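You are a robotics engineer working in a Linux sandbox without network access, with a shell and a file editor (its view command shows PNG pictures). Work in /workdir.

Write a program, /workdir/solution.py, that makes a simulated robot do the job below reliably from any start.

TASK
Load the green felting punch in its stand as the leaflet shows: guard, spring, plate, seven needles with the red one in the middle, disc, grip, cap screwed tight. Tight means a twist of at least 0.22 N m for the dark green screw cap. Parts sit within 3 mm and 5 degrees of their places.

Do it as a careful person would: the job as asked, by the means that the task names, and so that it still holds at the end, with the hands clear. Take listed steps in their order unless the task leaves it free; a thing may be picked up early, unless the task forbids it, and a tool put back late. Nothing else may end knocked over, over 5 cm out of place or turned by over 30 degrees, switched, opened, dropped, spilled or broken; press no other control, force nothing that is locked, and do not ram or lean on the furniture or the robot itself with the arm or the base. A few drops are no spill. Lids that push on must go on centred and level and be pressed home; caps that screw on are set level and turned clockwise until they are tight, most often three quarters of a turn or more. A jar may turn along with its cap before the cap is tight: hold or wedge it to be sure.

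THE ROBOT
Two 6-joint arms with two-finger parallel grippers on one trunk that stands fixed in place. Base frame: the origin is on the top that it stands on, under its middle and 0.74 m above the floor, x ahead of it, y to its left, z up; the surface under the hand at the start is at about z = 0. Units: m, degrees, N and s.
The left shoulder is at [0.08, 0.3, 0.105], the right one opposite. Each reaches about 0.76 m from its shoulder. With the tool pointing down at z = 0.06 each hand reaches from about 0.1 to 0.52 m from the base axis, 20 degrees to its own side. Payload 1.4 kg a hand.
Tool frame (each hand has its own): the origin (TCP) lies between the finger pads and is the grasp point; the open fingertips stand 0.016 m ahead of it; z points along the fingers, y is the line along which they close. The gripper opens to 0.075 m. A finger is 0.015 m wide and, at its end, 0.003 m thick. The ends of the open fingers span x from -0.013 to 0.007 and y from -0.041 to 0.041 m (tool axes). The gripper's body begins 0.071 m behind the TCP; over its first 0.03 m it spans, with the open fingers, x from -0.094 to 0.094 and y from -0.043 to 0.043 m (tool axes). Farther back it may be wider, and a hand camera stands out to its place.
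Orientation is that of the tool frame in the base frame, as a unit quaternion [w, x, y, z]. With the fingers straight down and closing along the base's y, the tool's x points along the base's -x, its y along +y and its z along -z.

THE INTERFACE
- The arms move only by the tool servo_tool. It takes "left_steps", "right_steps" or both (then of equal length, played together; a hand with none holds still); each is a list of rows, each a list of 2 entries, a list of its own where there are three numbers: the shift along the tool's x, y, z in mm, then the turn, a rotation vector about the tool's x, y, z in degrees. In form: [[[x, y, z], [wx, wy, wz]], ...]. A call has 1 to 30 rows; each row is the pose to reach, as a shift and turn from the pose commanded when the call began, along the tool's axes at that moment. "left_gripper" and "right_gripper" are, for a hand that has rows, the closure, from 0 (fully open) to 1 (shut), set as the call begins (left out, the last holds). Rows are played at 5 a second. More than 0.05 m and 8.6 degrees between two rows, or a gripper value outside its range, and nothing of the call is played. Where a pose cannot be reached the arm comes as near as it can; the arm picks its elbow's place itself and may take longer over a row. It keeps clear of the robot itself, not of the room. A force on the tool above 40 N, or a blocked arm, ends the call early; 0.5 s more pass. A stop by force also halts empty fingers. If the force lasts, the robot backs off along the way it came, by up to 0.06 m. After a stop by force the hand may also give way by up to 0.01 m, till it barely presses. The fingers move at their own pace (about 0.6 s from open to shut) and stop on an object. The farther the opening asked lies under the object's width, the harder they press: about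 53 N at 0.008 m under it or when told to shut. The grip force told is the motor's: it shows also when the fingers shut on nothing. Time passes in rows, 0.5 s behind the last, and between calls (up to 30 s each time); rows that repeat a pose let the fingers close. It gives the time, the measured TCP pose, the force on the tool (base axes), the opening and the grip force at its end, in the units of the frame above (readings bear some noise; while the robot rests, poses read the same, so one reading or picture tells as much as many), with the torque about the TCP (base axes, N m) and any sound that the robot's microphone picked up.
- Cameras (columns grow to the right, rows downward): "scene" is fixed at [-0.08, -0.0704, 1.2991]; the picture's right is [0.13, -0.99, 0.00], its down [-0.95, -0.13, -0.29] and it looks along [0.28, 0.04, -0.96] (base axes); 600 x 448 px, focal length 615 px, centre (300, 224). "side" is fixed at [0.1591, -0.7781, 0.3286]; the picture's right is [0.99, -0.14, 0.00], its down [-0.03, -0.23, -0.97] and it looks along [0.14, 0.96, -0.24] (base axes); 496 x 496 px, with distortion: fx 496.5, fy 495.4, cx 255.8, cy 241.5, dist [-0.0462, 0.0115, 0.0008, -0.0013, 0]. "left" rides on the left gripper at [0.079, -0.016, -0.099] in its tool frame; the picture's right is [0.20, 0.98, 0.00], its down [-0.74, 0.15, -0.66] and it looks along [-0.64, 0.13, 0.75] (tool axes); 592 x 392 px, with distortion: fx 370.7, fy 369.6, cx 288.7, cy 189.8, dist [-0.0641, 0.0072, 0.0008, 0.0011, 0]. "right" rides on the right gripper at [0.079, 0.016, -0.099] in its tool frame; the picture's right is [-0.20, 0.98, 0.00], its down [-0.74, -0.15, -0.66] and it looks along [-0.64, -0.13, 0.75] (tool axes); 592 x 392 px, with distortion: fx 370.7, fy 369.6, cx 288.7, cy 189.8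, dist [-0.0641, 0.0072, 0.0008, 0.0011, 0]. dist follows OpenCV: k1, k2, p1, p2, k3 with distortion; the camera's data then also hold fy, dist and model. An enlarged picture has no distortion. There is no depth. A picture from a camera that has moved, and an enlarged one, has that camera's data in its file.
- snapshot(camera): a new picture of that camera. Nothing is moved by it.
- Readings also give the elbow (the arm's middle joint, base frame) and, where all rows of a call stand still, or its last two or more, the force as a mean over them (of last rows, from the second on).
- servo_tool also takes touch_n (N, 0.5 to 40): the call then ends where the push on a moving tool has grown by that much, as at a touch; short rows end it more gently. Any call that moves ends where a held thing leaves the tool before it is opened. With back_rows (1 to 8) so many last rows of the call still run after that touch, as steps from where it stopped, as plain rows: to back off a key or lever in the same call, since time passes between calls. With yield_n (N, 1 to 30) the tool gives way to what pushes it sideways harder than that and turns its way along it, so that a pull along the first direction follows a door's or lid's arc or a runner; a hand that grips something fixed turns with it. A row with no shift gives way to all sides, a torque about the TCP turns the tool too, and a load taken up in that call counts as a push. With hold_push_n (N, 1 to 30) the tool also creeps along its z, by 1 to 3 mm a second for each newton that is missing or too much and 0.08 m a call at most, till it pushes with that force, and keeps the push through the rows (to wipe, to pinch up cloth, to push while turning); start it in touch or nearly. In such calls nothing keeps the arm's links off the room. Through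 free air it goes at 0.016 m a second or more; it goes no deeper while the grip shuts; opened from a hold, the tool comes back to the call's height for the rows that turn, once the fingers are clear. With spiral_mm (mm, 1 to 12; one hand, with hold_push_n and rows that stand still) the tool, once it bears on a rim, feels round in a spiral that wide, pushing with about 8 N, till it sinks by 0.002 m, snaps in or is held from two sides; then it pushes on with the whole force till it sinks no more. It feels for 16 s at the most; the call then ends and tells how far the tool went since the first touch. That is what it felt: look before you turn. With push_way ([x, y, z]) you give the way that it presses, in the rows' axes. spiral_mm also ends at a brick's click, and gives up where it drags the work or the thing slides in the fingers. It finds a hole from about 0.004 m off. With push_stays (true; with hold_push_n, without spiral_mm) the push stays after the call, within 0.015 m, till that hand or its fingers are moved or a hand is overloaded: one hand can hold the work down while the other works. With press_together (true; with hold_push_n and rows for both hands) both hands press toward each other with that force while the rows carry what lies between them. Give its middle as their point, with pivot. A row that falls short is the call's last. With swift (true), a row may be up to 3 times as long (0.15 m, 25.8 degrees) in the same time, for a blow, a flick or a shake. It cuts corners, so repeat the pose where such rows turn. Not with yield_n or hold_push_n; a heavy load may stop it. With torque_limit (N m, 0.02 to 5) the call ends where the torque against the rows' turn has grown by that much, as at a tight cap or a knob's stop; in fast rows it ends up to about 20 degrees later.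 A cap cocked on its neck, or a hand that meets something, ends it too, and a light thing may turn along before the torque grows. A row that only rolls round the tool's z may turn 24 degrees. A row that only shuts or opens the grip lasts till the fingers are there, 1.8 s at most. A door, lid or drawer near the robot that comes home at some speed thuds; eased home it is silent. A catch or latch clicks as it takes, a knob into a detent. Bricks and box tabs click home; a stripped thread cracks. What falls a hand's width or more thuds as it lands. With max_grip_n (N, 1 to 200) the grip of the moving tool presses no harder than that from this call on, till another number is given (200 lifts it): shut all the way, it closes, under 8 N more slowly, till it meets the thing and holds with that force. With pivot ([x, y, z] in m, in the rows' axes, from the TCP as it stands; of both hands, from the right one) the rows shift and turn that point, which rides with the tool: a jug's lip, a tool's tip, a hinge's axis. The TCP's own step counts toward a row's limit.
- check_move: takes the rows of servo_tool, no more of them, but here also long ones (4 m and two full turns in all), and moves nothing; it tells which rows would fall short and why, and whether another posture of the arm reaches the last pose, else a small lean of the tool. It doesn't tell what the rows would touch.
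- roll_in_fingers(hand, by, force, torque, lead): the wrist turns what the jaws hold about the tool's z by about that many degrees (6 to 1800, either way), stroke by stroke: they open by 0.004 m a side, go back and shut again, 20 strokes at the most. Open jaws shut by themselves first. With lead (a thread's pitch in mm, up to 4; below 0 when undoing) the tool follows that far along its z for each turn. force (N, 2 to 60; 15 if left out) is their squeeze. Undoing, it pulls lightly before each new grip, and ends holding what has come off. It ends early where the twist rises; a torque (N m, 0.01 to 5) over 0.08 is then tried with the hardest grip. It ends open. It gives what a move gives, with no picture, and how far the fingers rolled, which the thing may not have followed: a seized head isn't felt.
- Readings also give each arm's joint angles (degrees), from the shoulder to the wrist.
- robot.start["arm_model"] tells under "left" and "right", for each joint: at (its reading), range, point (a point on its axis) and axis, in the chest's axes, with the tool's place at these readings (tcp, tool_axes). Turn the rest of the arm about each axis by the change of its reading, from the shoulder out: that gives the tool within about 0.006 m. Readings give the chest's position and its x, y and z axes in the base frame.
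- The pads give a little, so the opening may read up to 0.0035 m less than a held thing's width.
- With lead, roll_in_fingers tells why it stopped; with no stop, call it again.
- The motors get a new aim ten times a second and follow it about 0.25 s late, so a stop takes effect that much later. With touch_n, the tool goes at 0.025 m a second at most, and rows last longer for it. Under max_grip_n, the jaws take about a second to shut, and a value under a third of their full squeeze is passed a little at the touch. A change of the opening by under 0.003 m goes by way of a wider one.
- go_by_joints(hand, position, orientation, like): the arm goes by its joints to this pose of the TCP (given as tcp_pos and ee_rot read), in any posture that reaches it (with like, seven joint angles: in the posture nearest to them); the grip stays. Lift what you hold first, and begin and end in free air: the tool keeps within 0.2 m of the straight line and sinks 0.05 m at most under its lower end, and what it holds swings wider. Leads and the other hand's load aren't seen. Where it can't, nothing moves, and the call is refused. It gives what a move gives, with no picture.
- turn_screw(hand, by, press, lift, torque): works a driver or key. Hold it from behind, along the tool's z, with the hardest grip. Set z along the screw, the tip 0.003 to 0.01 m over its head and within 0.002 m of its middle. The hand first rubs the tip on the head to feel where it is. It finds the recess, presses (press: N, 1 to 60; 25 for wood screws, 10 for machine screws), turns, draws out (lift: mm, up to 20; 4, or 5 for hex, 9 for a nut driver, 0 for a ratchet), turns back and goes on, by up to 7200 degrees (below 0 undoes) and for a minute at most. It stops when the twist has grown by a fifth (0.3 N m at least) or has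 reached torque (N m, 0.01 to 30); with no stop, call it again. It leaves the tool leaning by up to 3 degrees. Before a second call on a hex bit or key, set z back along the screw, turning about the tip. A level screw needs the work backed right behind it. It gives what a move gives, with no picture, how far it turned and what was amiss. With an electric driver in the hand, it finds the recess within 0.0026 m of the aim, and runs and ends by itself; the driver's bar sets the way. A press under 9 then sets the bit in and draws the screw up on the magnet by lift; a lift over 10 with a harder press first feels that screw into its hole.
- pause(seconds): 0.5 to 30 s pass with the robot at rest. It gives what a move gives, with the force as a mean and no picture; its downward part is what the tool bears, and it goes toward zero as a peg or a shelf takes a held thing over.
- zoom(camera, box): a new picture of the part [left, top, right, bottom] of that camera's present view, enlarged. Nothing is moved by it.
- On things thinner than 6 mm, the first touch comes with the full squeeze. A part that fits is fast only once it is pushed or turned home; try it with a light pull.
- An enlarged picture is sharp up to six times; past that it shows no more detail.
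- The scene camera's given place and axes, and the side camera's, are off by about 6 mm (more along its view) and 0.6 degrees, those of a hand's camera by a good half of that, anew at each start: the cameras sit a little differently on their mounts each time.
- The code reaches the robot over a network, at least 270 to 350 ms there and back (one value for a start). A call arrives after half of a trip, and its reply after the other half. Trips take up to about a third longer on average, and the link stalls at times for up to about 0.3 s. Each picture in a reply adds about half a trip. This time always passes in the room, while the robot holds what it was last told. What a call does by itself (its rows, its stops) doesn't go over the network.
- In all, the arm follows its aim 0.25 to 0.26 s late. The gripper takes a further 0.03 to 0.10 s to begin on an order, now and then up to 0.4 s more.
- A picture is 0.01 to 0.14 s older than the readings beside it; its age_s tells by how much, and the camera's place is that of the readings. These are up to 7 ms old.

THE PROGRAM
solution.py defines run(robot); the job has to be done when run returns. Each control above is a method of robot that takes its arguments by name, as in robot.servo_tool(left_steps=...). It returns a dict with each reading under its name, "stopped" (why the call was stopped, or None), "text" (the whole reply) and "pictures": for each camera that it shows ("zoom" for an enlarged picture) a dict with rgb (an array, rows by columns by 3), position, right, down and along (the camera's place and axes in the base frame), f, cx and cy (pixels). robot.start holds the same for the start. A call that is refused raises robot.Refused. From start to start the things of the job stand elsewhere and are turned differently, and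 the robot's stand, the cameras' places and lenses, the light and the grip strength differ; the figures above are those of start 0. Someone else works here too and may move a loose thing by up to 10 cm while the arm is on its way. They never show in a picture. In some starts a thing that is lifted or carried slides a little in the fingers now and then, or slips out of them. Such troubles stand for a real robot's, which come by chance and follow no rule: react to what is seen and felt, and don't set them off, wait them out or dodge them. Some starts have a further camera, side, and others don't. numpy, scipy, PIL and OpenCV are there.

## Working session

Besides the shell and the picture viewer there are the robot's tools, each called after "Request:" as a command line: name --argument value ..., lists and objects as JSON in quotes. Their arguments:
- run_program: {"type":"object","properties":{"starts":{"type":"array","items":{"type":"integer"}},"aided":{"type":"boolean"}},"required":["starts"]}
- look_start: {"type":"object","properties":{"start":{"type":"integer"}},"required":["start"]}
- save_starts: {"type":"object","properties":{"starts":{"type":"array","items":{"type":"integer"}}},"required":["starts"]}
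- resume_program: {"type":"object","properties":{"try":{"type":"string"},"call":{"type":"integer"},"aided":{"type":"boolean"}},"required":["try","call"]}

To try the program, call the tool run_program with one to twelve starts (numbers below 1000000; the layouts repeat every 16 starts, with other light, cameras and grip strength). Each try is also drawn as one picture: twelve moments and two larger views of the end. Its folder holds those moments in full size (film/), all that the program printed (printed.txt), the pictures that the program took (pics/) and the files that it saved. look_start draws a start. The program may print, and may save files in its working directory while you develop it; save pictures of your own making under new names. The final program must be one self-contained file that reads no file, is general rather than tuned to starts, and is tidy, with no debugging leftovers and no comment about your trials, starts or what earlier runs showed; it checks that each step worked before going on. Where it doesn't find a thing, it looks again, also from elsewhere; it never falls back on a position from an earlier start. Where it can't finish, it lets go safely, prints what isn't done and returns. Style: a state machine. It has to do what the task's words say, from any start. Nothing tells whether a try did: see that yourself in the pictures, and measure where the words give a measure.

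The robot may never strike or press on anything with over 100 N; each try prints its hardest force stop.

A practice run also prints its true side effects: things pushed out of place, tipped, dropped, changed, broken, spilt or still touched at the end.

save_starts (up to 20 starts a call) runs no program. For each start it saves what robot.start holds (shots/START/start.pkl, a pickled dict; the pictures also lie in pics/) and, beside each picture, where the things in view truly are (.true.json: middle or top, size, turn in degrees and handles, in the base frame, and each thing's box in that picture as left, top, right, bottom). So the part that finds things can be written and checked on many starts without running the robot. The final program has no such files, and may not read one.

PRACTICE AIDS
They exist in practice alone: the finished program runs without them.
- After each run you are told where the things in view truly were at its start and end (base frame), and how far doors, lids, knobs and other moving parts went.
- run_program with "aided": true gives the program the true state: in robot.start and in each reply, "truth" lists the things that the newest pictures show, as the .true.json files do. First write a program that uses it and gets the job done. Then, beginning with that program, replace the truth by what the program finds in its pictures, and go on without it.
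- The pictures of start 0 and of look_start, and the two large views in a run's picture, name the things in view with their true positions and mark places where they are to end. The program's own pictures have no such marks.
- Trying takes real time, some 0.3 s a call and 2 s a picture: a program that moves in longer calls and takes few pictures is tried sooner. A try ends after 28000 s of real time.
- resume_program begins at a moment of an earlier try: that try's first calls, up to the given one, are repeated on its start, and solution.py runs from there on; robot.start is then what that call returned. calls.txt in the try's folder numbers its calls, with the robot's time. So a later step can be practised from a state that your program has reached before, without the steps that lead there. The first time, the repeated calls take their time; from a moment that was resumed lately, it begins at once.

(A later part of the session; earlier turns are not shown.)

Request:
run_program --starts '[32,33,34,35,37,38,40,44,45,50]' --aided true

```text
start 32: the program ran to its end; ended at 164 s after 122 calls; force stops 0; side effects: none; picture: runs/023_start32/film.png
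truly, at the start (base frame, m): clear guard tube middle [0.395, 0.05, 0.018], turned -106.0 degrees; guard spring middle [0.127, 0.062, 0.012], turned -66.0 degrees; white needle plate middle [0.171, 0.214, 0.013], turned -75.0 degrees; yellow topped needle middle [0.316, 0.056, 0.047], turned -4.0 degrees; yellow topped needle middle [0.313, 0.026, 0.047], turned -4.0 degrees; yellow topped needle middle [0.325, 0.176, 0.047], turned -4.0 degrees; black pressure disc middle [0.386, -0.07, 0.007], turned 136.0 degrees; orange grip ring middle [0.265, -0.167, 0.01], turned -101.0 degrees; dark green screw cap middle [0.318, -0.26, 0.022], turned -25.0 degrees; folded teal t-shirt middle [0.293, -0.424, 0.03], turned -89.0 degrees; folded teal t-shirt middle [0.299, -0.419, 0.01], turned -91.0 degrees; beech needle rack middle [0.318, 0.116, 0.023], turned -94.0 degrees; mended teal t-shirt middle [0.549, -0.417, 0.033], its own corners (two of the hem, then the upper outer ends) [[0.451, -0.443, 0.002], [0.542, -0.455, 0.002], [0.622, -0.484, 0.003], [0.508, -0.348, 0.003]], the middle of its top edge [0.651, -0.383, 0.009], 22% lying open; green punch barrel middle [0.265, -0.08, 0.07], turned -90.0 degrees; punch leaflet middle [0.575, -0.021, 0.133], turned -78.0 degrees
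truly, at the end (base frame, m): clear guard tube middle [0.395, 0.05, 0.018], turned -106.0 degrees; guard spring middle [0.127, 0.062, 0.012], turned -66.0 degrees; white needle plate middle [0.171, 0.214, 0.013], turned -75.0 degrees; red topped needle middle [0.318, 0.086, 0.047], turned -4.0 degrees; yellow topped needle middle [0.315, 0.055, 0.048], turned -4.0 degrees; yellow topped needle middle [0.312, 0.025, 0.048], turned -37.0 degrees; yellow topped needle middle [0.324, 0.176, 0.048], turned -4.0 degrees; yellow topped needle middle [0.32, 0.116, 0.048], turned -4.0 degrees; black pressure disc middle [0.386, -0.07, 0.007], turned 136.0 degrees; orange grip ring middle [0.265, -0.167, 0.01], turned -101.0 degrees; dark green screw cap middle [0.318, -0.26, 0.022], turned -25.0 degrees; beech needle rack middle [0.318, 0.116, 0.023], turned -94.0 degrees; green punch barrel middle [0.265, -0.08, 0.07], turned -90.0 degrees; folded teal t-shirt middle [0.293, -0.424, 0.03], turned -89.0 degrees; folded teal t-shirt middle [0.299, -0.419, 0.01], turned -91.0 degrees; punch leaflet middle [0.575, -0.021, 0.133], turned -78.0 degrees
Not done: needle 2, needle 3, needle 4, needle 5, needle 6, disc, grip, cap, tightening the cap

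start 33: the program ran to its end; ended at 488 s after 364 calls; force stops 0; side effects: none; picture: runs/023_start33/film.png
truly, at the start (base frame, m): clear guard tube middle [0.138, -0.154, 0.018], turned -65.0 degrees; guard spring middle [0.267, 0.175, 0.012], turned -53.0 degrees; white needle plate middle [0.204, 0.316, 0.013], turned -54.0 degrees; red topped needle middle [0.393, 0.207, 0.047], turned 11.0 degrees; yellow topped needle middle [0.399, 0.178, 0.047], turned 11.0 degrees; yellow topped needle middle [0.371, 0.325, 0.047], turned 11.0 degrees; yellow topped needle middle [0.376, 0.296, 0.047], turned 11.0 degrees; yellow topped needle middle [0.382, 0.266, 0.047], turned 11.0 degrees; yellow topped needle middle [0.388, 0.237, 0.047], turned 11.0 degrees; black pressure disc middle [0.286, -0.114, 0.007], turned -72.0 degrees; orange grip ring middle [0.37, -0.115, 0.01], turned -105.0 degrees; dark green screw cap middle [0.133, 0.028, 0.022], turned 114.0 degrees; beech needle rack middle [0.385, 0.236, 0.023], turned -79.0 degrees; folded teal t-shirt middle [0.293, -0.324, 0.03], turned -89.0 degrees; folded teal t-shirt middle [0.299, -0.319, 0.01], turned -91.0 degrees; mended teal t-shirt middle [0.549, -0.317, 0.033], its own corners (two of the hem, then the upper outer ends) [[0.451, -0.343, 0.002], [0.542, -0.355, 0.002], [0.622, -0.384, 0.003], [0.508, -0.248, 0.003]], the middle of its top edge [0.651, -0.283, 0.009], 22% lying open
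truly, at the end (base frame, m): clear guard tube middle [0.138, -0.154, 0.018], turned -65.0 degrees; guard spring middle [0.267, 0.175, 0.012], turned -53.0 degrees; white needle plate middle [0.204, 0.316, 0.013], turned -54.0 degrees; red topped needle middle [0.394, 0.206, 0.048], turned -19.0 degrees; yellow topped needle middle [0.401, 0.178, 0.047], turned -16.0 degrees; yellow topped needle middle [0.372, 0.324, 0.047], turned 1.0 degrees; yellow topped needle middle [0.378, 0.295, 0.047], turned 2.0 degrees; yellow topped needle middle [0.384, 0.265, 0.047], turned -7.0 degrees; yellow topped needle middle [0.389, 0.236, 0.047], turned -10.0 degrees; black pressure disc middle [0.286, -0.114, 0.007], turned -72.0 degrees; orange grip ring middle [0.37, -0.115, 0.01], turned -105.0 degrees; dark green screw cap middle [0.133, 0.028, 0.022], turned 114.0 degrees; beech needle rack middle [0.387, 0.236, 0.023], turned -79.0 degrees; folded teal t-shirt middle [0.293, -0.324, 0.03], turned -89.0 degrees; folded teal t-shirt middle [0.299, -0.319, 0.01], turned -91.0 degrees; punch leaflet middle [0.555, 0.101, 0.133], turned -92.0 degrees
Not done: disc, grip, cap, tightening the cap

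start 34: the program ran to its end; ended at 532 s after 377 calls; force stops 0; side effects: none; picture: runs/023_start34/film.png
truly, at the start (base frame, m): clear guard tube middle [0.068, 0.125, 0.018], turned 61.0 degrees; guard spring middle [0.165, 0.087, 0.012], turned -122.0 degrees; white needle plate middle [0.237, 0.305, 0.013], turned 40.0 degrees; yellow topped needle middle [0.347, 0.057, 0.047], turned 9.0 degrees; yellow topped needle middle [0.351, 0.027, 0.047], turned 9.0 degrees; black pressure disc middle [0.172, -0.013, 0.007], turned 178.0 degrees; orange grip ring middle [0.193, -0.204, 0.01], turned -86.0 degrees; dark green screw cap middle [0.374, -0.064, 0.022], turned 128.0 degrees; folded teal t-shirt middle [0.293, -0.424, 0.03], turned -89.0 degrees; folded teal t-shirt middle [0.299, -0.419, 0.01], turned -91.0 degrees; beech needle rack middle [0.336, 0.116, 0.023], turned -81.0 degrees; mended teal t-shirt middle [0.549, -0.417, 0.033], its own corners (two of the hem, then the upper outer ends) [[0.451, -0.443, 0.002], [0.542, -0.455, 0.002], [0.622, -0.484, 0.003], [0.508, -0.348, 0.003]], the middle of its top edge [0.651, -0.383, 0.009], 22% lying open; green punch barrel middle [0.265, -0.08, 0.07], turned -90.0 degrees; punch leaflet middle [0.547, 0.057, 0.133], turned -83.0 degrees
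truly, at the end (base frame, m): clear guard tube middle [0.068, 0.125, 0.018], turned 61.0 degrees; guard spring middle [0.165, 0.087, 0.012], turned -122.0 degrees; white needle plate middle [0.237, 0.305, 0.013], turned 40.0 degrees; yellow topped needle middle [0.348, 0.063, 0.048], turned 39.0 degrees; yellow topped needle middle [0.352, 0.033, 0.047], turned 41.0 degrees; yellow topped needle middle [0.325, 0.209, 0.047], turned -11.0 degrees; yellow topped needle middle [0.328, 0.18, 0.048], turned -19.0 degrees; black pressure disc middle [0.172, -0.013, 0.007], turned 178.0 degrees; orange grip ring middle [0.193, -0.204, 0.01], turned -86.0 degrees; dark green screw cap middle [0.374, -0.064, 0.022], turned 128.0 degrees; beech needle rack middle [0.337, 0.12, 0.023], turned -81.0 degrees; folded teal t-shirt middle [0.293, -0.424, 0.03], turned -89.0 degrees; folded teal t-shirt middle [0.299, -0.419, 0.01], turned -91.0 degrees; punch leaflet middle [0.547, 0.057, 0.133], turned -83.0 degrees; green punch barrel middle [0.265, -0.08, 0.07], turned -90.0 degrees; mended teal t-shirt middle [0.549, -0.417, 0.033], its own corners (two of the hem, then the upper outer ends) [[0.451, -0.443, 0.002], [0.542, -0.455, 0.002], [0.622, -0.484, 0.003], [0.508, -0.348, 0.003]], the middle of its top edge [0.651, -0.383, 0.009], 22% lying open
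Not done: disc, grip, cap, tightening the cap

start 35: the program ran to its end; ended at 516 s after 372 calls; force stops 0; side effects: none; picture: runs/023_start35/film.png
truly, at the start (base frame, m): clear guard tube middle [0.194, 0.193, 0.018], turned -83.0 degrees; guard spring middle [0.188, 0.114, 0.012], turned -128.0 degrees; white needle plate middle [0.253, 0.206, 0.013], turned -9.0 degrees; yellow topped needle middle [0.338, 0.22, 0.047], turned -2.0 degrees; yellow topped needle middle [0.337, 0.19, 0.047], turned -2.0 degrees; yellow topped needle middle [0.335, 0.13, 0.047], turned -2.0 degrees; black pressure disc middle [0.259, -0.19, 0.007], turned 130.0 degrees; orange grip ring middle [0.119, -0.12, 0.01], turned -69.0 degrees; dark green screw cap middle [0.197, 0.014, 0.022], turned 94.0 degrees; beech needle rack middle [0.333, 0.13, 0.023], turned -92.0 degrees; punch leaflet middle [0.512, 0.112, 0.133], turned -86.0 degrees; folded teal t-shirt middle [0.293, -0.424, 0.03], turned -89.0 degrees; folded teal t-shirt middle [0.299, -0.419, 0.01], turned -91.0 degrees; mended teal t-shirt middle [0.549, -0.417, 0.033], its own corners (two of the hem, then the upper outer ends) [[0.451, -0.443, 0.002], [0.542, -0.455, 0.002], [0.622, -0.484, 0.003], [0.508, -0.348, 0.003]], the middle of its top edge [0.651, -0.383, 0.009], 22% lying open; green punch barrel middle [0.265, -0.08, 0.07], turned -90.0 degrees
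truly, at the end (base frame, m): clear guard tube middle [0.194, 0.193, 0.018], turned -83.0 degrees; guard spring middle [0.188, 0.114, 0.012], turned -128.0 degrees; white needle plate middle [0.253, 0.206, 0.013], turned -9.0 degrees; yellow topped needle middle [0.374, 0.214, 0.047], turned -20.0 degrees; yellow topped needle middle [0.367, 0.184, 0.047], turned -20.0 degrees; yellow topped needle middle [0.353, 0.126, 0.047], turned -29.0 degrees; black pressure disc middle [0.259, -0.19, 0.007], turned 130.0 degrees; orange grip ring middle [0.119, -0.12, 0.01], turned -69.0 degrees; dark green screw cap middle [0.197, 0.014, 0.022], turned 94.0 degrees; beech needle rack middle [0.351, 0.126, 0.023], turned -103.0 degrees; punch leaflet middle [0.512, 0.112, 0.133], turned -86.0 degrees; folded teal t-shirt middle [0.293, -0.424, 0.03], turned -89.0 degrees; folded teal t-shirt middle [0.299, -0.419, 0.01], turned -91.0 degrees; green punch barrel middle [0.265, -0.08, 0.07], turned -90.0 degrees; mended teal t-shirt middle [0.549, -0.417, 0.033], its own corners (two of the hem, then the upper outer ends) [[0.451, -0.443, 0.002], [0.542, -0.455, 0.002], [0.622, -0.484, 0.003], [0.508, -0.348, 0.003]], the middle of its top edge [0.651, -0.383, 0.009], 22% lying open
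Not done: disc, grip, cap, tightening the cap

start 37: the program ran to its end; ended at 512 s after 377 calls; force stops 0; side effects: none; picture: runs/023_start37/film.png
truly, at the start (base frame, m): clear guard tube middle [0.396, -0.073, 0.018], turned 10.0 degrees; guard spring middle [0.232, 0.099, 0.012], turned -87.0 degrees; white needle plate middle [0.228, 0.226, 0.013], turned 178.0 degrees; red topped needle middle [0.356, 0.054, 0.047], turned 4.0 degrees; yellow topped needle middle [0.358, 0.024, 0.047], turned 4.0 degrees; yellow topped needle middle [0.361, -0.006, 0.047], turned 4.0 degrees; yellow topped needle middle [0.347, 0.174, 0.047], turned 4.0 degrees; yellow topped needle middle [0.349, 0.144, 0.047], turned 4.0 degrees; yellow topped needle middle [0.351, 0.114, 0.047], turned 4.0 degrees; yellow topped needle middle [0.354, 0.084, 0.047], turned 4.0 degrees; black pressure disc middle [0.25, -0.192, 0.007], turned -113.0 degrees; orange grip ring middle [0.173, -0.169, 0.01], turned -146.0 degrees; dark green screw cap middle [0.099, -0.081, 0.022], turned 102.0 degrees; folded teal t-shirt middle [0.293, -0.424, 0.03], turned -89.0 degrees; folded teal t-shirt middle [0.299, -0.419, 0.01], turned -91.0 degrees; mended teal t-shirt middle [0.549, -0.417, 0.033], its own corners (two of the hem, then the upper outer ends) [[0.451, -0.443, 0.002], [0.542, -0.455, 0.002], [0.622, -0.484, 0.003], [0.508, -0.348, 0.003]], the middle of its top edge [0.651, -0.383, 0.009], 22% lying open
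truly, at the end (base frame, m): clear guard tube middle [0.396, -0.073, 0.018], turned 10.0 degrees; guard spring middle [0.232, 0.099, 0.012], turned -87.0 degrees; white needle plate middle [0.228, 0.226, 0.013], turned 178.0 degrees; red topped needle middle [0.36, 0.053, 0.048], turned -27.0 degrees; yellow topped needle middle [0.363, 0.025, 0.047], turned 41.0 degrees; yellow topped needle middle [0.365, -0.005, 0.047], turned 43.0 degrees; yellow topped needle middle [0.35, 0.171, 0.047], turned -20.0 degrees; yellow topped needle middle [0.353, 0.142, 0.047], turned -30.0 degrees; yellow topped needle middle [0.355, 0.112, 0.047], turned -30.0 degrees; yellow topped needle middle [0.358, 0.083, 0.047], turned -27.0 degrees; black pressure disc middle [0.25, -0.192, 0.007], turned -113.0 degrees; orange grip ring middle [0.173, -0.169, 0.01], turned -146.0 degrees; dark green screw cap middle [0.099, -0.081, 0.022], turned 102.0 degrees; beech needle rack middle [0.356, 0.083, 0.023], turned -85.0 degrees; folded teal t-shirt middle [0.293, -0.424, 0.03], turned -89.0 degrees; folded teal t-shirt middle [0.299, -0.419, 0.01], turned -91.0 degrees
Not done: disc, grip, cap, tightening the cap

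start 38: the program ran to its end; ended at 493 s after 366 calls; force stops 0; side effects: none; picture: runs/023_start38/film.png
truly, at the start (base frame, m): clear guard tube middle [0.163, 0.053, 0.018], turned -57.0 degrees; guard spring middle [0.177, 0.124, 0.012], turned -66.0 degrees; white needle plate middle [0.006, 0.161, 0.013], turned -163.0 degrees; yellow topped needle middle [0.265, 0.282, 0.047], turned -4.0 degrees; yellow topped needle middle [0.263, 0.252, 0.047], turned -4.0 degrees; black pressure disc middle [0.081, -0.066, 0.007], turned -106.0 degrees; orange grip ring middle [0.372, -0.202, 0.01], turned -127.0 degrees; dark green screw cap middle [0.283, -0.058, 0.022], turned 111.0 degrees; mended teal t-shirt middle [0.499, -0.367, 0.033], its own corners (two of the hem, then the upper outer ends) [[0.401, -0.393, 0.002], [0.492, -0.405, 0.002], [0.572, -0.434, 0.003], [0.458, -0.298, 0.003]], the middle of its top edge [0.601, -0.333, 0.009], 22% lying open; beech needle rack middle [0.257, 0.192, 0.023], turned -94.0 degrees; folded teal t-shirt middle [0.243, -0.374, 0.03], turned -89.0 degrees; folded teal t-shirt middle [0.249, -0.369, 0.01], turned -91.0 degrees; punch leaflet middle [0.433, 0.08, 0.133], turned -90.0 degrees; green punch barrel middle [0.215, -0.03, 0.07], turned -90.0 degrees
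truly, at the end (base frame, m): clear guard tube middle [0.163, 0.053, 0.018], turned -57.0 degrees; guard spring middle [0.177, 0.124, 0.012], turned -66.0 degrees; white needle plate middle [0.006, 0.161, 0.013], turned -163.0 degrees; yellow topped needle middle [0.259, 0.292, 0.048], turned -76.0 degrees; yellow topped needle middle [0.258, 0.263, 0.048], turned -12.0 degrees; black pressure disc middle [0.081, -0.066, 0.007], turned -106.0 degrees; orange grip ring middle [0.372, -0.202, 0.01], turned -127.0 degrees; dark green screw cap middle [0.283, -0.058, 0.022], turned 111.0 degrees; beech needle rack middle [0.252, 0.204, 0.023], turned -94.0 degrees; folded teal t-shirt middle [0.243, -0.374, 0.03], turned -89.0 degrees; folded teal t-shirt middle [0.249, -0.369, 0.01], turned -91.0 degrees; punch leaflet middle [0.433, 0.08, 0.133], turned -90.0 degrees; mended teal t-shirt middle [0.499, -0.367, 0.033], its own corners (two of the hem, then the upper outer ends) [[0.401, -0.393, 0.002], [0.492, -0.405, 0.002], [0.572, -0.434, 0.003], [0.458, -0.298, 0.003]], the middle of its top edge [0.601, -0.333, 0.009], 22% lying open; green punch barrel middle [0.215, -0.03, 0.07], turned -90.0 degrees
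Not done: disc, grip, cap, tightening the cap

start 40: the program ran to its end; ended at 518 s after 378 calls; force stops 0; side effects: none; picture: runs/023_start40/film.png
truly, at the start (base frame, m): clear guard tube middle [0.158, -0.126, 0.018], turned 1.0 degrees; guard spring middle [0.245, 0.095, 0.012], turned 167.0 degrees; white needle plate middle [0.181, 0.246, 0.013], turned 12.0 degrees; yellow topped needle middle [0.339, 0.067, 0.047], turned -21.0 degrees; yellow topped needle middle [0.404, 0.234, 0.047], turned -21.0 degrees; yellow topped needle middle [0.393, 0.206, 0.047], turned -21.0 degrees; yellow topped needle middle [0.382, 0.178, 0.047], turned -21.0 degrees; black pressure disc middle [0.383, -0.007, 0.007], turned -50.0 degrees; orange grip ring middle [0.389, -0.122, 0.01], turned -158.0 degrees; dark green screw cap middle [0.194, -0.02, 0.022], turned -178.0 degrees; beech needle rack middle [0.369, 0.151, 0.023], turned -111.0 degrees; folded teal t-shirt middle [0.293, -0.424, 0.03], turned -89.0 degrees; folded teal t-shirt middle [0.299, -0.419, 0.01], turned -91.0 degrees; mended teal t-shirt middle [0.549, -0.417, 0.033], its own corners (two of the hem, then the upper outer ends) [[0.451, -0.443, 0.002], [0.542, -0.455, 0.002], [0.622, -0.484, 0.003], [0.508, -0.348, 0.003]], the middle of its top edge [0.651, -0.383, 0.009], 22% lying open; green punch barrel middle [0.265, -0.08, 0.07], turned -90.0 degrees; punch leaflet middle [0.566, 0.003, 0.133], turned -88.0 degrees
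truly, at the end (base frame, m): clear guard tube middle [0.158, -0.126, 0.018], turned 1.0 degrees; guard spring middle [0.245, 0.095, 0.012], turned 167.0 degrees; white needle plate middle [0.181, 0.246, 0.013], turned 12.0 degrees; yellow topped needle middle [0.33, 0.073, 0.048], turned -134.0 degrees; yellow topped needle middle [0.401, 0.24, 0.048], turned -7.0 degrees; yellow topped needle middle [0.387, 0.211, 0.048], turned -12.0 degrees; yellow topped needle middle [0.377, 0.183, 0.048], turned -19.0 degrees; black pressure disc middle [0.383, -0.007, 0.007], turned -50.0 degrees; orange grip ring middle [0.389, -0.122, 0.01], turned -158.0 degrees; dark green screw cap middle [0.194, -0.02, 0.022], turned -178.0 degrees; beech needle rack middle [0.365, 0.156, 0.023], turned -111.0 degrees; folded teal t-shirt middle [0.293, -0.424, 0.03], turned -89.0 degrees; folded teal t-shirt middle [0.299, -0.419, 0.01], turned -91.0 degrees; punch leaflet middle [0.566, 0.003, 0.133], turned -88.0 degrees; green punch barrel middle [0.265, -0.08, 0.07], turned -90.0 degrees; mended teal t-shirt middle [0.549, -0.417, 0.033], its own corners (two of the hem, then the upper outer ends) [[0.451, -0.443, 0.002], [0.542, -0.455, 0.002], [0.622, -0.484, 0.003], [0.508, -0.348, 0.003]], the middle of its top edge [0.651, -0.383, 0.009], 22% lying open
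Not done: disc, grip, cap, tightening the cap

start 44: the program ran to its end; ended at 517 s after 370 calls; force stops 0; side effects: none; picture: runs/023_start44/film.png
truly, at the start (base frame, m): clear guard tube middle [0.133, 0.03, 0.018], turned -136.0 degrees; guard spring middle [0.218, 0.035, 0.012], turned -109.0 degrees; white needle plate middle [0.222, 0.232, 0.013], turned 106.0 degrees; red topped needle middle [0.329, 0.117, 0.047], turned -1.0 degrees; yellow topped needle middle [0.331, 0.237, 0.047], turned -1.0 degrees; yellow topped needle middle [0.331, 0.207, 0.047], turned -1.0 degrees; yellow topped needle middle [0.33, 0.177, 0.047], turned -1.0 degrees; yellow topped needle middle [0.329, 0.147, 0.047], turned -1.0 degrees; black pressure disc middle [0.262, -0.237, 0.007], turned 169.0 degrees; orange grip ring middle [0.135, -0.069, 0.01], turned -108.0 degrees; dark green screw cap middle [0.179, -0.156, 0.022], turned -77.0 degrees; beech needle rack middle [0.327, 0.147, 0.023], turned -91.0 degrees; folded teal t-shirt middle [0.293, -0.424, 0.03], turned -89.0 degrees; folded teal t-shirt middle [0.299, -0.419, 0.01], turned -91.0 degrees; mended teal t-shirt middle [0.549, -0.417, 0.033], its own corners (two of the hem, then the upper outer ends) [[0.451, -0.443, 0.002], [0.542, -0.455, 0.002], [0.622, -0.484, 0.003], [0.508, -0.348, 0.003]], the middle of its top edge [0.651, -0.383, 0.009], 22% lying open; green punch barrel middle [0.265, -0.08, 0.07], turned -90.0 degrees
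truly, at the end (base frame, m): clear guard tube middle [0.133, 0.03, 0.018], turned -136.0 degrees; guard spring middle [0.218, 0.035, 0.012], turned -109.0 degrees; white needle plate middle [0.222, 0.232, 0.013], turned 106.0 degrees; red topped needle middle [0.318, 0.128, 0.047], turned -32.0 degrees; yellow topped needle middle [0.335, 0.247, 0.047], turned -10.0 degrees; yellow topped needle middle [0.331, 0.217, 0.047], turned -10.0 degrees; yellow topped needle middle [0.326, 0.188, 0.048], turned -18.0 degrees; yellow topped needle middle [0.32, 0.159, 0.048], turned -179.0 degrees; black pressure disc middle [0.262, -0.237, 0.007], turned 169.0 degrees; orange grip ring middle [0.135, -0.069, 0.01], turned -108.0 degrees; dark green screw cap middle [0.179, -0.156, 0.022], turned -77.0 degrees; beech needle rack middle [0.32, 0.158, 0.023], turned -98.0 degrees; folded teal t-shirt middle [0.293, -0.424, 0.03], turned -89.0 degrees; folded teal t-shirt middle [0.299, -0.419, 0.01], turned -91.0 degrees; punch leaflet middle [0.539, 0.01, 0.133], turned -111.0 degrees; green punch barrel middle [0.265, -0.08, 0.07], turned -90.0 degrees
Not done: disc, grip, cap, tightening the cap

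start 45: the program ran to its end; ended at 515 s after 378 calls; force stops 0; side effects: none; picture: runs/023_start45/film.png
truly, at the start (base frame, m): clear guard tube middle [0.236, 0.228, 0.018], turned 90.0 degrees; guard spring middle [0.213, 0.16, 0.012], turned -118.0 degrees; white needle plate middle [0.004, 0.114, 0.013], turned -178.0 degrees; red topped needle middle [0.334, 0.071, 0.047], turned 1.0 degrees; yellow topped needle middle [0.334, 0.041, 0.047], turned 1.0 degrees; black pressure disc middle [0.079, -0.075, 0.007], turned 102.0 degrees; orange grip ring middle [0.207, -0.154, 0.01], turned -76.0 degrees; dark green screw cap middle [0.316, -0.192, 0.022], turned -158.0 degrees; mended teal t-shirt middle [0.499, -0.367, 0.033], its own corners (two of the hem, then the upper outer ends) [[0.401, -0.393, 0.002], [0.492, -0.405, 0.002], [0.572, -0.434, 0.003], [0.458, -0.298, 0.003]], the middle of its top edge [0.601, -0.333, 0.009], 22% lying open; punch leaflet middle [0.501, 0.105, 0.133], turned -88.0 degrees; beech needle rack middle [0.331, 0.101, 0.023], turned -89.0 degrees; folded teal t-shirt middle [0.243, -0.374, 0.03], turned -89.0 degrees; folded teal t-shirt middle [0.249, -0.369, 0.01], turned -91.0 degrees; green punch barrel middle [0.215, -0.03, 0.07], turned -90.0 degrees
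truly, at the end (base frame, m): clear guard tube middle [0.236, 0.228, 0.018], turned 90.0 degrees; guard spring middle [0.213, 0.16, 0.012], turned -118.0 degrees; white needle plate middle [0.004, 0.114, 0.013], turned -178.0 degrees; red topped needle middle [0.337, 0.08, 0.048], turned 119.0 degrees; yellow topped needle middle [0.323, 0.053, 0.049], turned 113.0 degrees; yellow topped needle middle [0.372, 0.192, 0.048], turned -20.0 degrees; yellow topped needle middle [0.364, 0.163, 0.047], turned -30.0 degrees; black pressure disc middle [0.079, -0.075, 0.007], turned 102.0 degrees; orange grip ring middle [0.207, -0.154, 0.01], turned -76.0 degrees; dark green screw cap middle [0.316, -0.192, 0.022], turned -158.0 degrees; beech needle rack middle [0.345, 0.106, 0.023], turned -107.0 degrees; punch leaflet middle [0.502, 0.105, 0.133], turned -88.0 degrees; folded teal t-shirt middle [0.243, -0.374, 0.03], turned -89.0 degrees; folded teal t-shirt middle [0.249, -0.369, 0.01], turned -91.0 degrees; green punch barrel middle [0.215, -0.03, 0.07], turned -90.0 degrees; mended teal t-shirt middle [0.499, -0.367, 0.033], its own corners (two of the hem, then the upper outer ends) [[0.401, -0.393, 0.002], [0.492, -0.405, 0.002], [0.572, -0.434, 0.003], [0.458, -0.298, 0.003]], the middle of its top edge [0.601, -0.333, 0.009], 22% lying open
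Not done: disc, grip, cap, tightening the cap

start 50: the program ran to its end; ended at 519 s after 376 calls; force stops 0; side effects: none; picture: runs/023_start50/film.png
truly, at the start (base frame, m): clear guard tube middle [0.068, 0.125, 0.018], turned 61.0 degrees; guard spring middle [0.165, 0.087, 0.012], turned -122.0 degrees; white needle plate middle [0.237, 0.305, 0.013], turned 40.0 degrees; yellow topped needle middle [0.347, 0.057, 0.047], turned 9.0 degrees; black pressure disc middle [0.172, -0.013, 0.007], turned 178.0 degrees; orange grip ring middle [0.193, -0.204, 0.01], turned -86.0 degrees; dark green screw cap middle [0.374, -0.064, 0.022], turned 128.0 degrees; folded teal t-shirt middle [0.293, -0.424, 0.03], turned -89.0 degrees; folded teal t-shirt middle [0.299, -0.419, 0.01], turned -91.0 degrees; beech needle rack middle [0.336, 0.116, 0.023], turned -81.0 degrees; mended teal t-shirt middle [0.549, -0.417, 0.033], its own corners (two of the hem, then the upper outer ends) [[0.451, -0.443, 0.002], [0.542, -0.455, 0.002], [0.622, -0.484, 0.003], [0.508, -0.348, 0.003]], the middle of its top edge [0.651, -0.383, 0.009], 22% lying open; green punch barrel middle [0.265, -0.08, 0.07], turned -90.0 degrees; punch leaflet middle [0.547, 0.057, 0.133], turned -83.0 degrees
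truly, at the end (base frame, m): clear guard tube middle [0.068, 0.125, 0.018], turned 61.0 degrees; guard spring middle [0.165, 0.087, 0.012], turned -122.0 degrees; white needle plate middle [0.237, 0.305, 0.013], turned 40.0 degrees; yellow topped needle middle [0.345, 0.057, 0.048], turned 45.0 degrees; yellow topped needle middle [0.324, 0.204, 0.047], turned -17.0 degrees; yellow topped needle middle [0.328, 0.174, 0.047], turned -18.0 degrees; black pressure disc middle [0.172, -0.013, 0.007], turned 178.0 degrees; orange grip ring middle [0.193, -0.204, 0.01], turned -86.0 degrees; dark green screw cap middle [0.374, -0.064, 0.022], turned 128.0 degrees; beech needle rack middle [0.336, 0.116, 0.023], turned -81.0 degrees; folded teal t-shirt middle [0.293, -0.424, 0.03], turned -89.0 degrees; folded teal t-shirt middle [0.299, -0.419, 0.01], turned -91.0 degrees; punch leaflet middle [0.547, 0.057, 0.133], turned -83.0 degrees; green punch barrel middle [0.265, -0.08, 0.07], turned -90.0 degrees; mended teal t-shirt middle [0.549, -0.417, 0.033], its own corners (two of the hem, then the upper outer ends) [[0.451, -0.443, 0.002], [0.542, -0.455, 0.002], [0.622, -0.484, 0.003], [0.508, -0.348, 0.003]], the middle of its top edge [0.651, -0.383, 0.009], 22% lying open
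Not done: disc, grip, cap, tightening the cap
```

```bash
cd /workdir; cat runs/023_*/notes.txt | grep DRAW | awk '{print $3,$5}' | sort | uniq -c | tr '\n' ';' | sed -E 's/ +/ /g'; echo; grep "DRAW.*JAM\|TROUBLE" runs/023_*/notes.txt | sed -E 's/ +/ /g; s/, /,/g; s/runs.023_start//; s/.notes.txt//' | cut -c1-110
```

```text
 1 base JAM; 9 base free; 3 bite20 JAM; 6 bite20 free; 9 bite7 free; 2 deep JAM; 7 deep free; 1 nolimit JAM; 8 nolimit free; 1 slow JAM; 8 slow free; 1 slow7deep JAM; 8 slow7deep free;
32:[122] TROUBLE draw the rack is not where it was
35:[160] DRAW bite20 1 JAM [ 22. -7. 0. -11. 0.] (-31.0,4,12) 0.9 [-1.5,1.9]
38:[364] DRAW bite20 6 JAM [3. 6. 1. 1. 0.] (-1.0,2,16) 0.6 [-2.0,1.3]
40:[118] DRAW slow7deep 0 JAM [ 0. -3. 0. -1. 0.] (-44.0,5,12) 1.5 [-2.3,1.5]
40:[376] DRAW nolimit 6 JAM [1. 2. 0. 0. 0.] (-8.0,2,14) 1.0 [-1.8,1.5]
44:[121] DRAW base 0 JAM [0. 0. 0. 0. 0.] (-31.0,1,14) 1.0 [-1.7,2.0]
44:[243] DRAW deep 3 JAM [-1. 1. 0. -1. 0.] (153.0,0,13) 0.8 [-1.8,1.4]
45:[165] DRAW slow 1 JAM [14. -5. 0. -9. 0.] (-29.0,6,15) 0.8 [-1.3,1.7]
45:[208] DRAW deep 2 JAM [0. 0. 0. 0. 0.] (-39.0,1,16) 0.6 [-1.9,2.0]
45:[252] DRAW bite20 3 JAM [ 6. -1. 0. -3. 0.] (-38.0,5,14) 1.5 [-2.0,1.4]
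```

```bash
cd /workdir && ls && wc -l src/*.py && cat mk.sh && cat src/dev.py
```

```text
O.pkl
P.pkl
PL.pkl
Q2.pkl
RK.pkl
RL.pkl
S.pkl
SC.pkl
__pycache__
a1.py
a10.py
a11.py
a12.py
a13.py
a14.py
a15.py
a16.py
a17.py
a18.py
a19.py
a2.py
a3.py
a4.py
a5.py
a6.py
a7.py
a8.py
a9.py
an_ch.py
an_disc.py
an_off.py
an_pl.py
an_pulse.py
an_pulse2.py
an_q.py
an_q2.py
an_reach.py
an_reg.py
an_scan.py
an_scan2.py
an_scan3.py
dims.py
disc_rows.pkl
ed.py
exp
fake.py
fk.sh
lib.py
mk.sh
mkpl.py
mont.py
n.sh
old
pics
runs
s1.py
s2.py
s3.py
s4.py
s5.py
s6.py
s7.py
s8.py
s9.py
scan.pkl
shots
solution.py
src
start0
t.py
t1.py
t10.py
t11.py
t2.out
t2.py
t3.py
t4.py
t5.py
t6.py
t7.py
t8.py
t9.py
tm.py
tr.sh
tt.py
v
   368 src/arm.py
    64 src/dev.py
   839 src/job.py
   156 src/kin.py
   134 src/scene.py
   102 src/shapes.py
   367 src/vis.py
  2030 total
#!/bin/bash
cat src/kin.py src/vis.py src/shapes.py src/arm.py src/scene.py src/job.py "$@" src/dev.py > solution.py && python3 -m py_compile solution.py


import os, pickle, time, json
np.set_printoptions(precision=2, suppress=True, linewidth=190)
DEV = dict(calls=[], records=[], n=0, time=0, truth={}, log=None, dir='dbg')
def note(*a):
    if DEV['log'] is None: DEV['log'] = open('notes.txt', 'w')
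    print(f"[{DEV['n']}]", *[round(float(x), 2) if isinstance(x, (float, np.floating)) else x for x in a], file=DEV['log'], flush=True)
def record(kind, **k): DEV['records'].append(dict(k, kind=kind, n=DEV['n']))
def show(tag, views, items=(), others=()):
    os.makedirs(DEV['dir'], exist_ok=True); ims = []
    record('show', tag=tag, views=[v.T for v in views], poses=[T for _, T in items])
    for view in views:
        im = np.ascontiguousarray(view.rgb[:, :, ::-1]).copy()
        for k, (sh, T) in enumerate(items):
            p, t = visible_outline(view, sh, T, [o for o in list(items) + list(others) if o[0] is not sh])
            for u in view.project(apply(T, p)): cv2.circle(im, tuple(np.round(u * 16).astype(int)), 10, [(255, 0, 255), (0, 255, 255), (255, 128, 0)][k % 3], -1, cv2.LINE_AA, 4)
        ims.append(im[::-1, ::-1] if view.T[2, 1] > 0 else im)
    h = max(i.shape[0] for i in ims)
    cv2.imwrite(f"{DEV['dir']}/{DEV['n']:04d}_{tag.replace(' ', '_')}.jpg", np.hstack([np.pad(i, ((0, h - i.shape[0]), (0, 0), (0, 0))) for i in ims]), [cv2.IMWRITE_JPEG_QUALITY, 92])
NAMES = dict(barrel='green punch barrel', rack='beech needle rack', leaflet='punch leaflet', guard='clear guard tube', spring='guard spring', plate='white needle plate', disc='black pressure disc', grip='orange grip ring', cap='dark green screw cap')
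def true_place(part, job):
    for t in DEV.get('last', {}).get('truth', []):
        if t['name'] == NAMES['barrel']: DEV['off'] = job.places['barrel'][:3, 3] - np.array(t['centre']) * [1000, 1000, 0]
    tr = DEV.get('last', {}).get('truth', []); c = (job.goal(0) if job.part else job.places['barrel'])[:3, 3] - DEV.get('off', 0)
    ts = [t for t in tr if t['name'] == NAMES.get(part.name) or (part.shape is NEEDLE and 'needle' in t['name'] and t['name'] not in NAMES.values() and np.linalg.norm(np.array(t['centre'][:2]) * 1000 - c[:2]) < 5)]
    return ' '.join(f"TRUE {np.round(np.array(t['centre'][:2]) * 1000 - c[:2])} t{t.get('tilt')} z{t.get('foot_top_z')}" for t in ts)
RESUME, STOP = None, None
def _plain(o): return {k: v for k, v in o.__dict__.items() if k not in ('rig', 'arm', 'kin', 'robot', 'arms')}
def checkpoint(job):
    note('STATE', job.state, job.part.name if job.part else '', 't', DEV['time'])
    os.makedirs('state', exist_ok=True)
    pickle.dump(dict(job=_plain(job), arm=job.arm and job.arm.side, arms=[_plain(a) for a in job.rig.arms], n=DEV['n']), open(f"state/{DEV['n']}.pkl", 'wb'))
    return STOP and STOP(job)
def resumed(job, robot):
    if RESUME:
        d = pickle.load(open(f'/workdir/runs/{RESUME[0]}/state/{RESUME[1]}.pkl', 'rb')); job.__dict__.update(d['job']); DEV['n'] = d['n']
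        for a, x in zip(job.rig.arms, d['arms']):
            a.__dict__.update(x)
            if a.side == d['arm']: job.arm = a
    return job
class Recorder:
    def __init__(s, robot):
        s.r, s.start, s.Refused = robot, robot.start, robot.Refused
        if RESUME: s.start = pickle.load(open(f'/workdir/runs/{RESUME[0]}/calls.pkl', 'rb'))
        s.file = open('calls.pkl', 'wb'); pickle.dump(s.start, s.file)
    def __getattr__(s, name):
        def call(**k):
            try: r = getattr(s.r, name)(**k)
            except s.Refused as e:
                pickle.dump((name, k, str(e)), s.file); note('REFUSED', name, e); raise
            DEV['n'] += 1; DEV['time'] = r.get('time', DEV['time']); DEV['last'] = r
            for l in r.get('text', '').split('\n'):
                if 'sound' in l or 'heard' in l: note('SOUND', l)
            keep = dict(r, pictures={c: dict(p, rgb=cv2.imencode('.png', p['rgb'])[1]) for c, p in r.get('pictures', {}).items()})
            keep['n'] = DEV['n']; pickle.dump((name, k, keep), s.file); s.file.flush()
            return r
        return call
_run = run
def run(robot):
    t = time.time()
    try: _run(Recorder(robot))
    finally:
        pickle.dump(DEV['records'], open('records.pkl', 'wb')); note('real', time.time() - t, 'cpu', time.process_time())
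```

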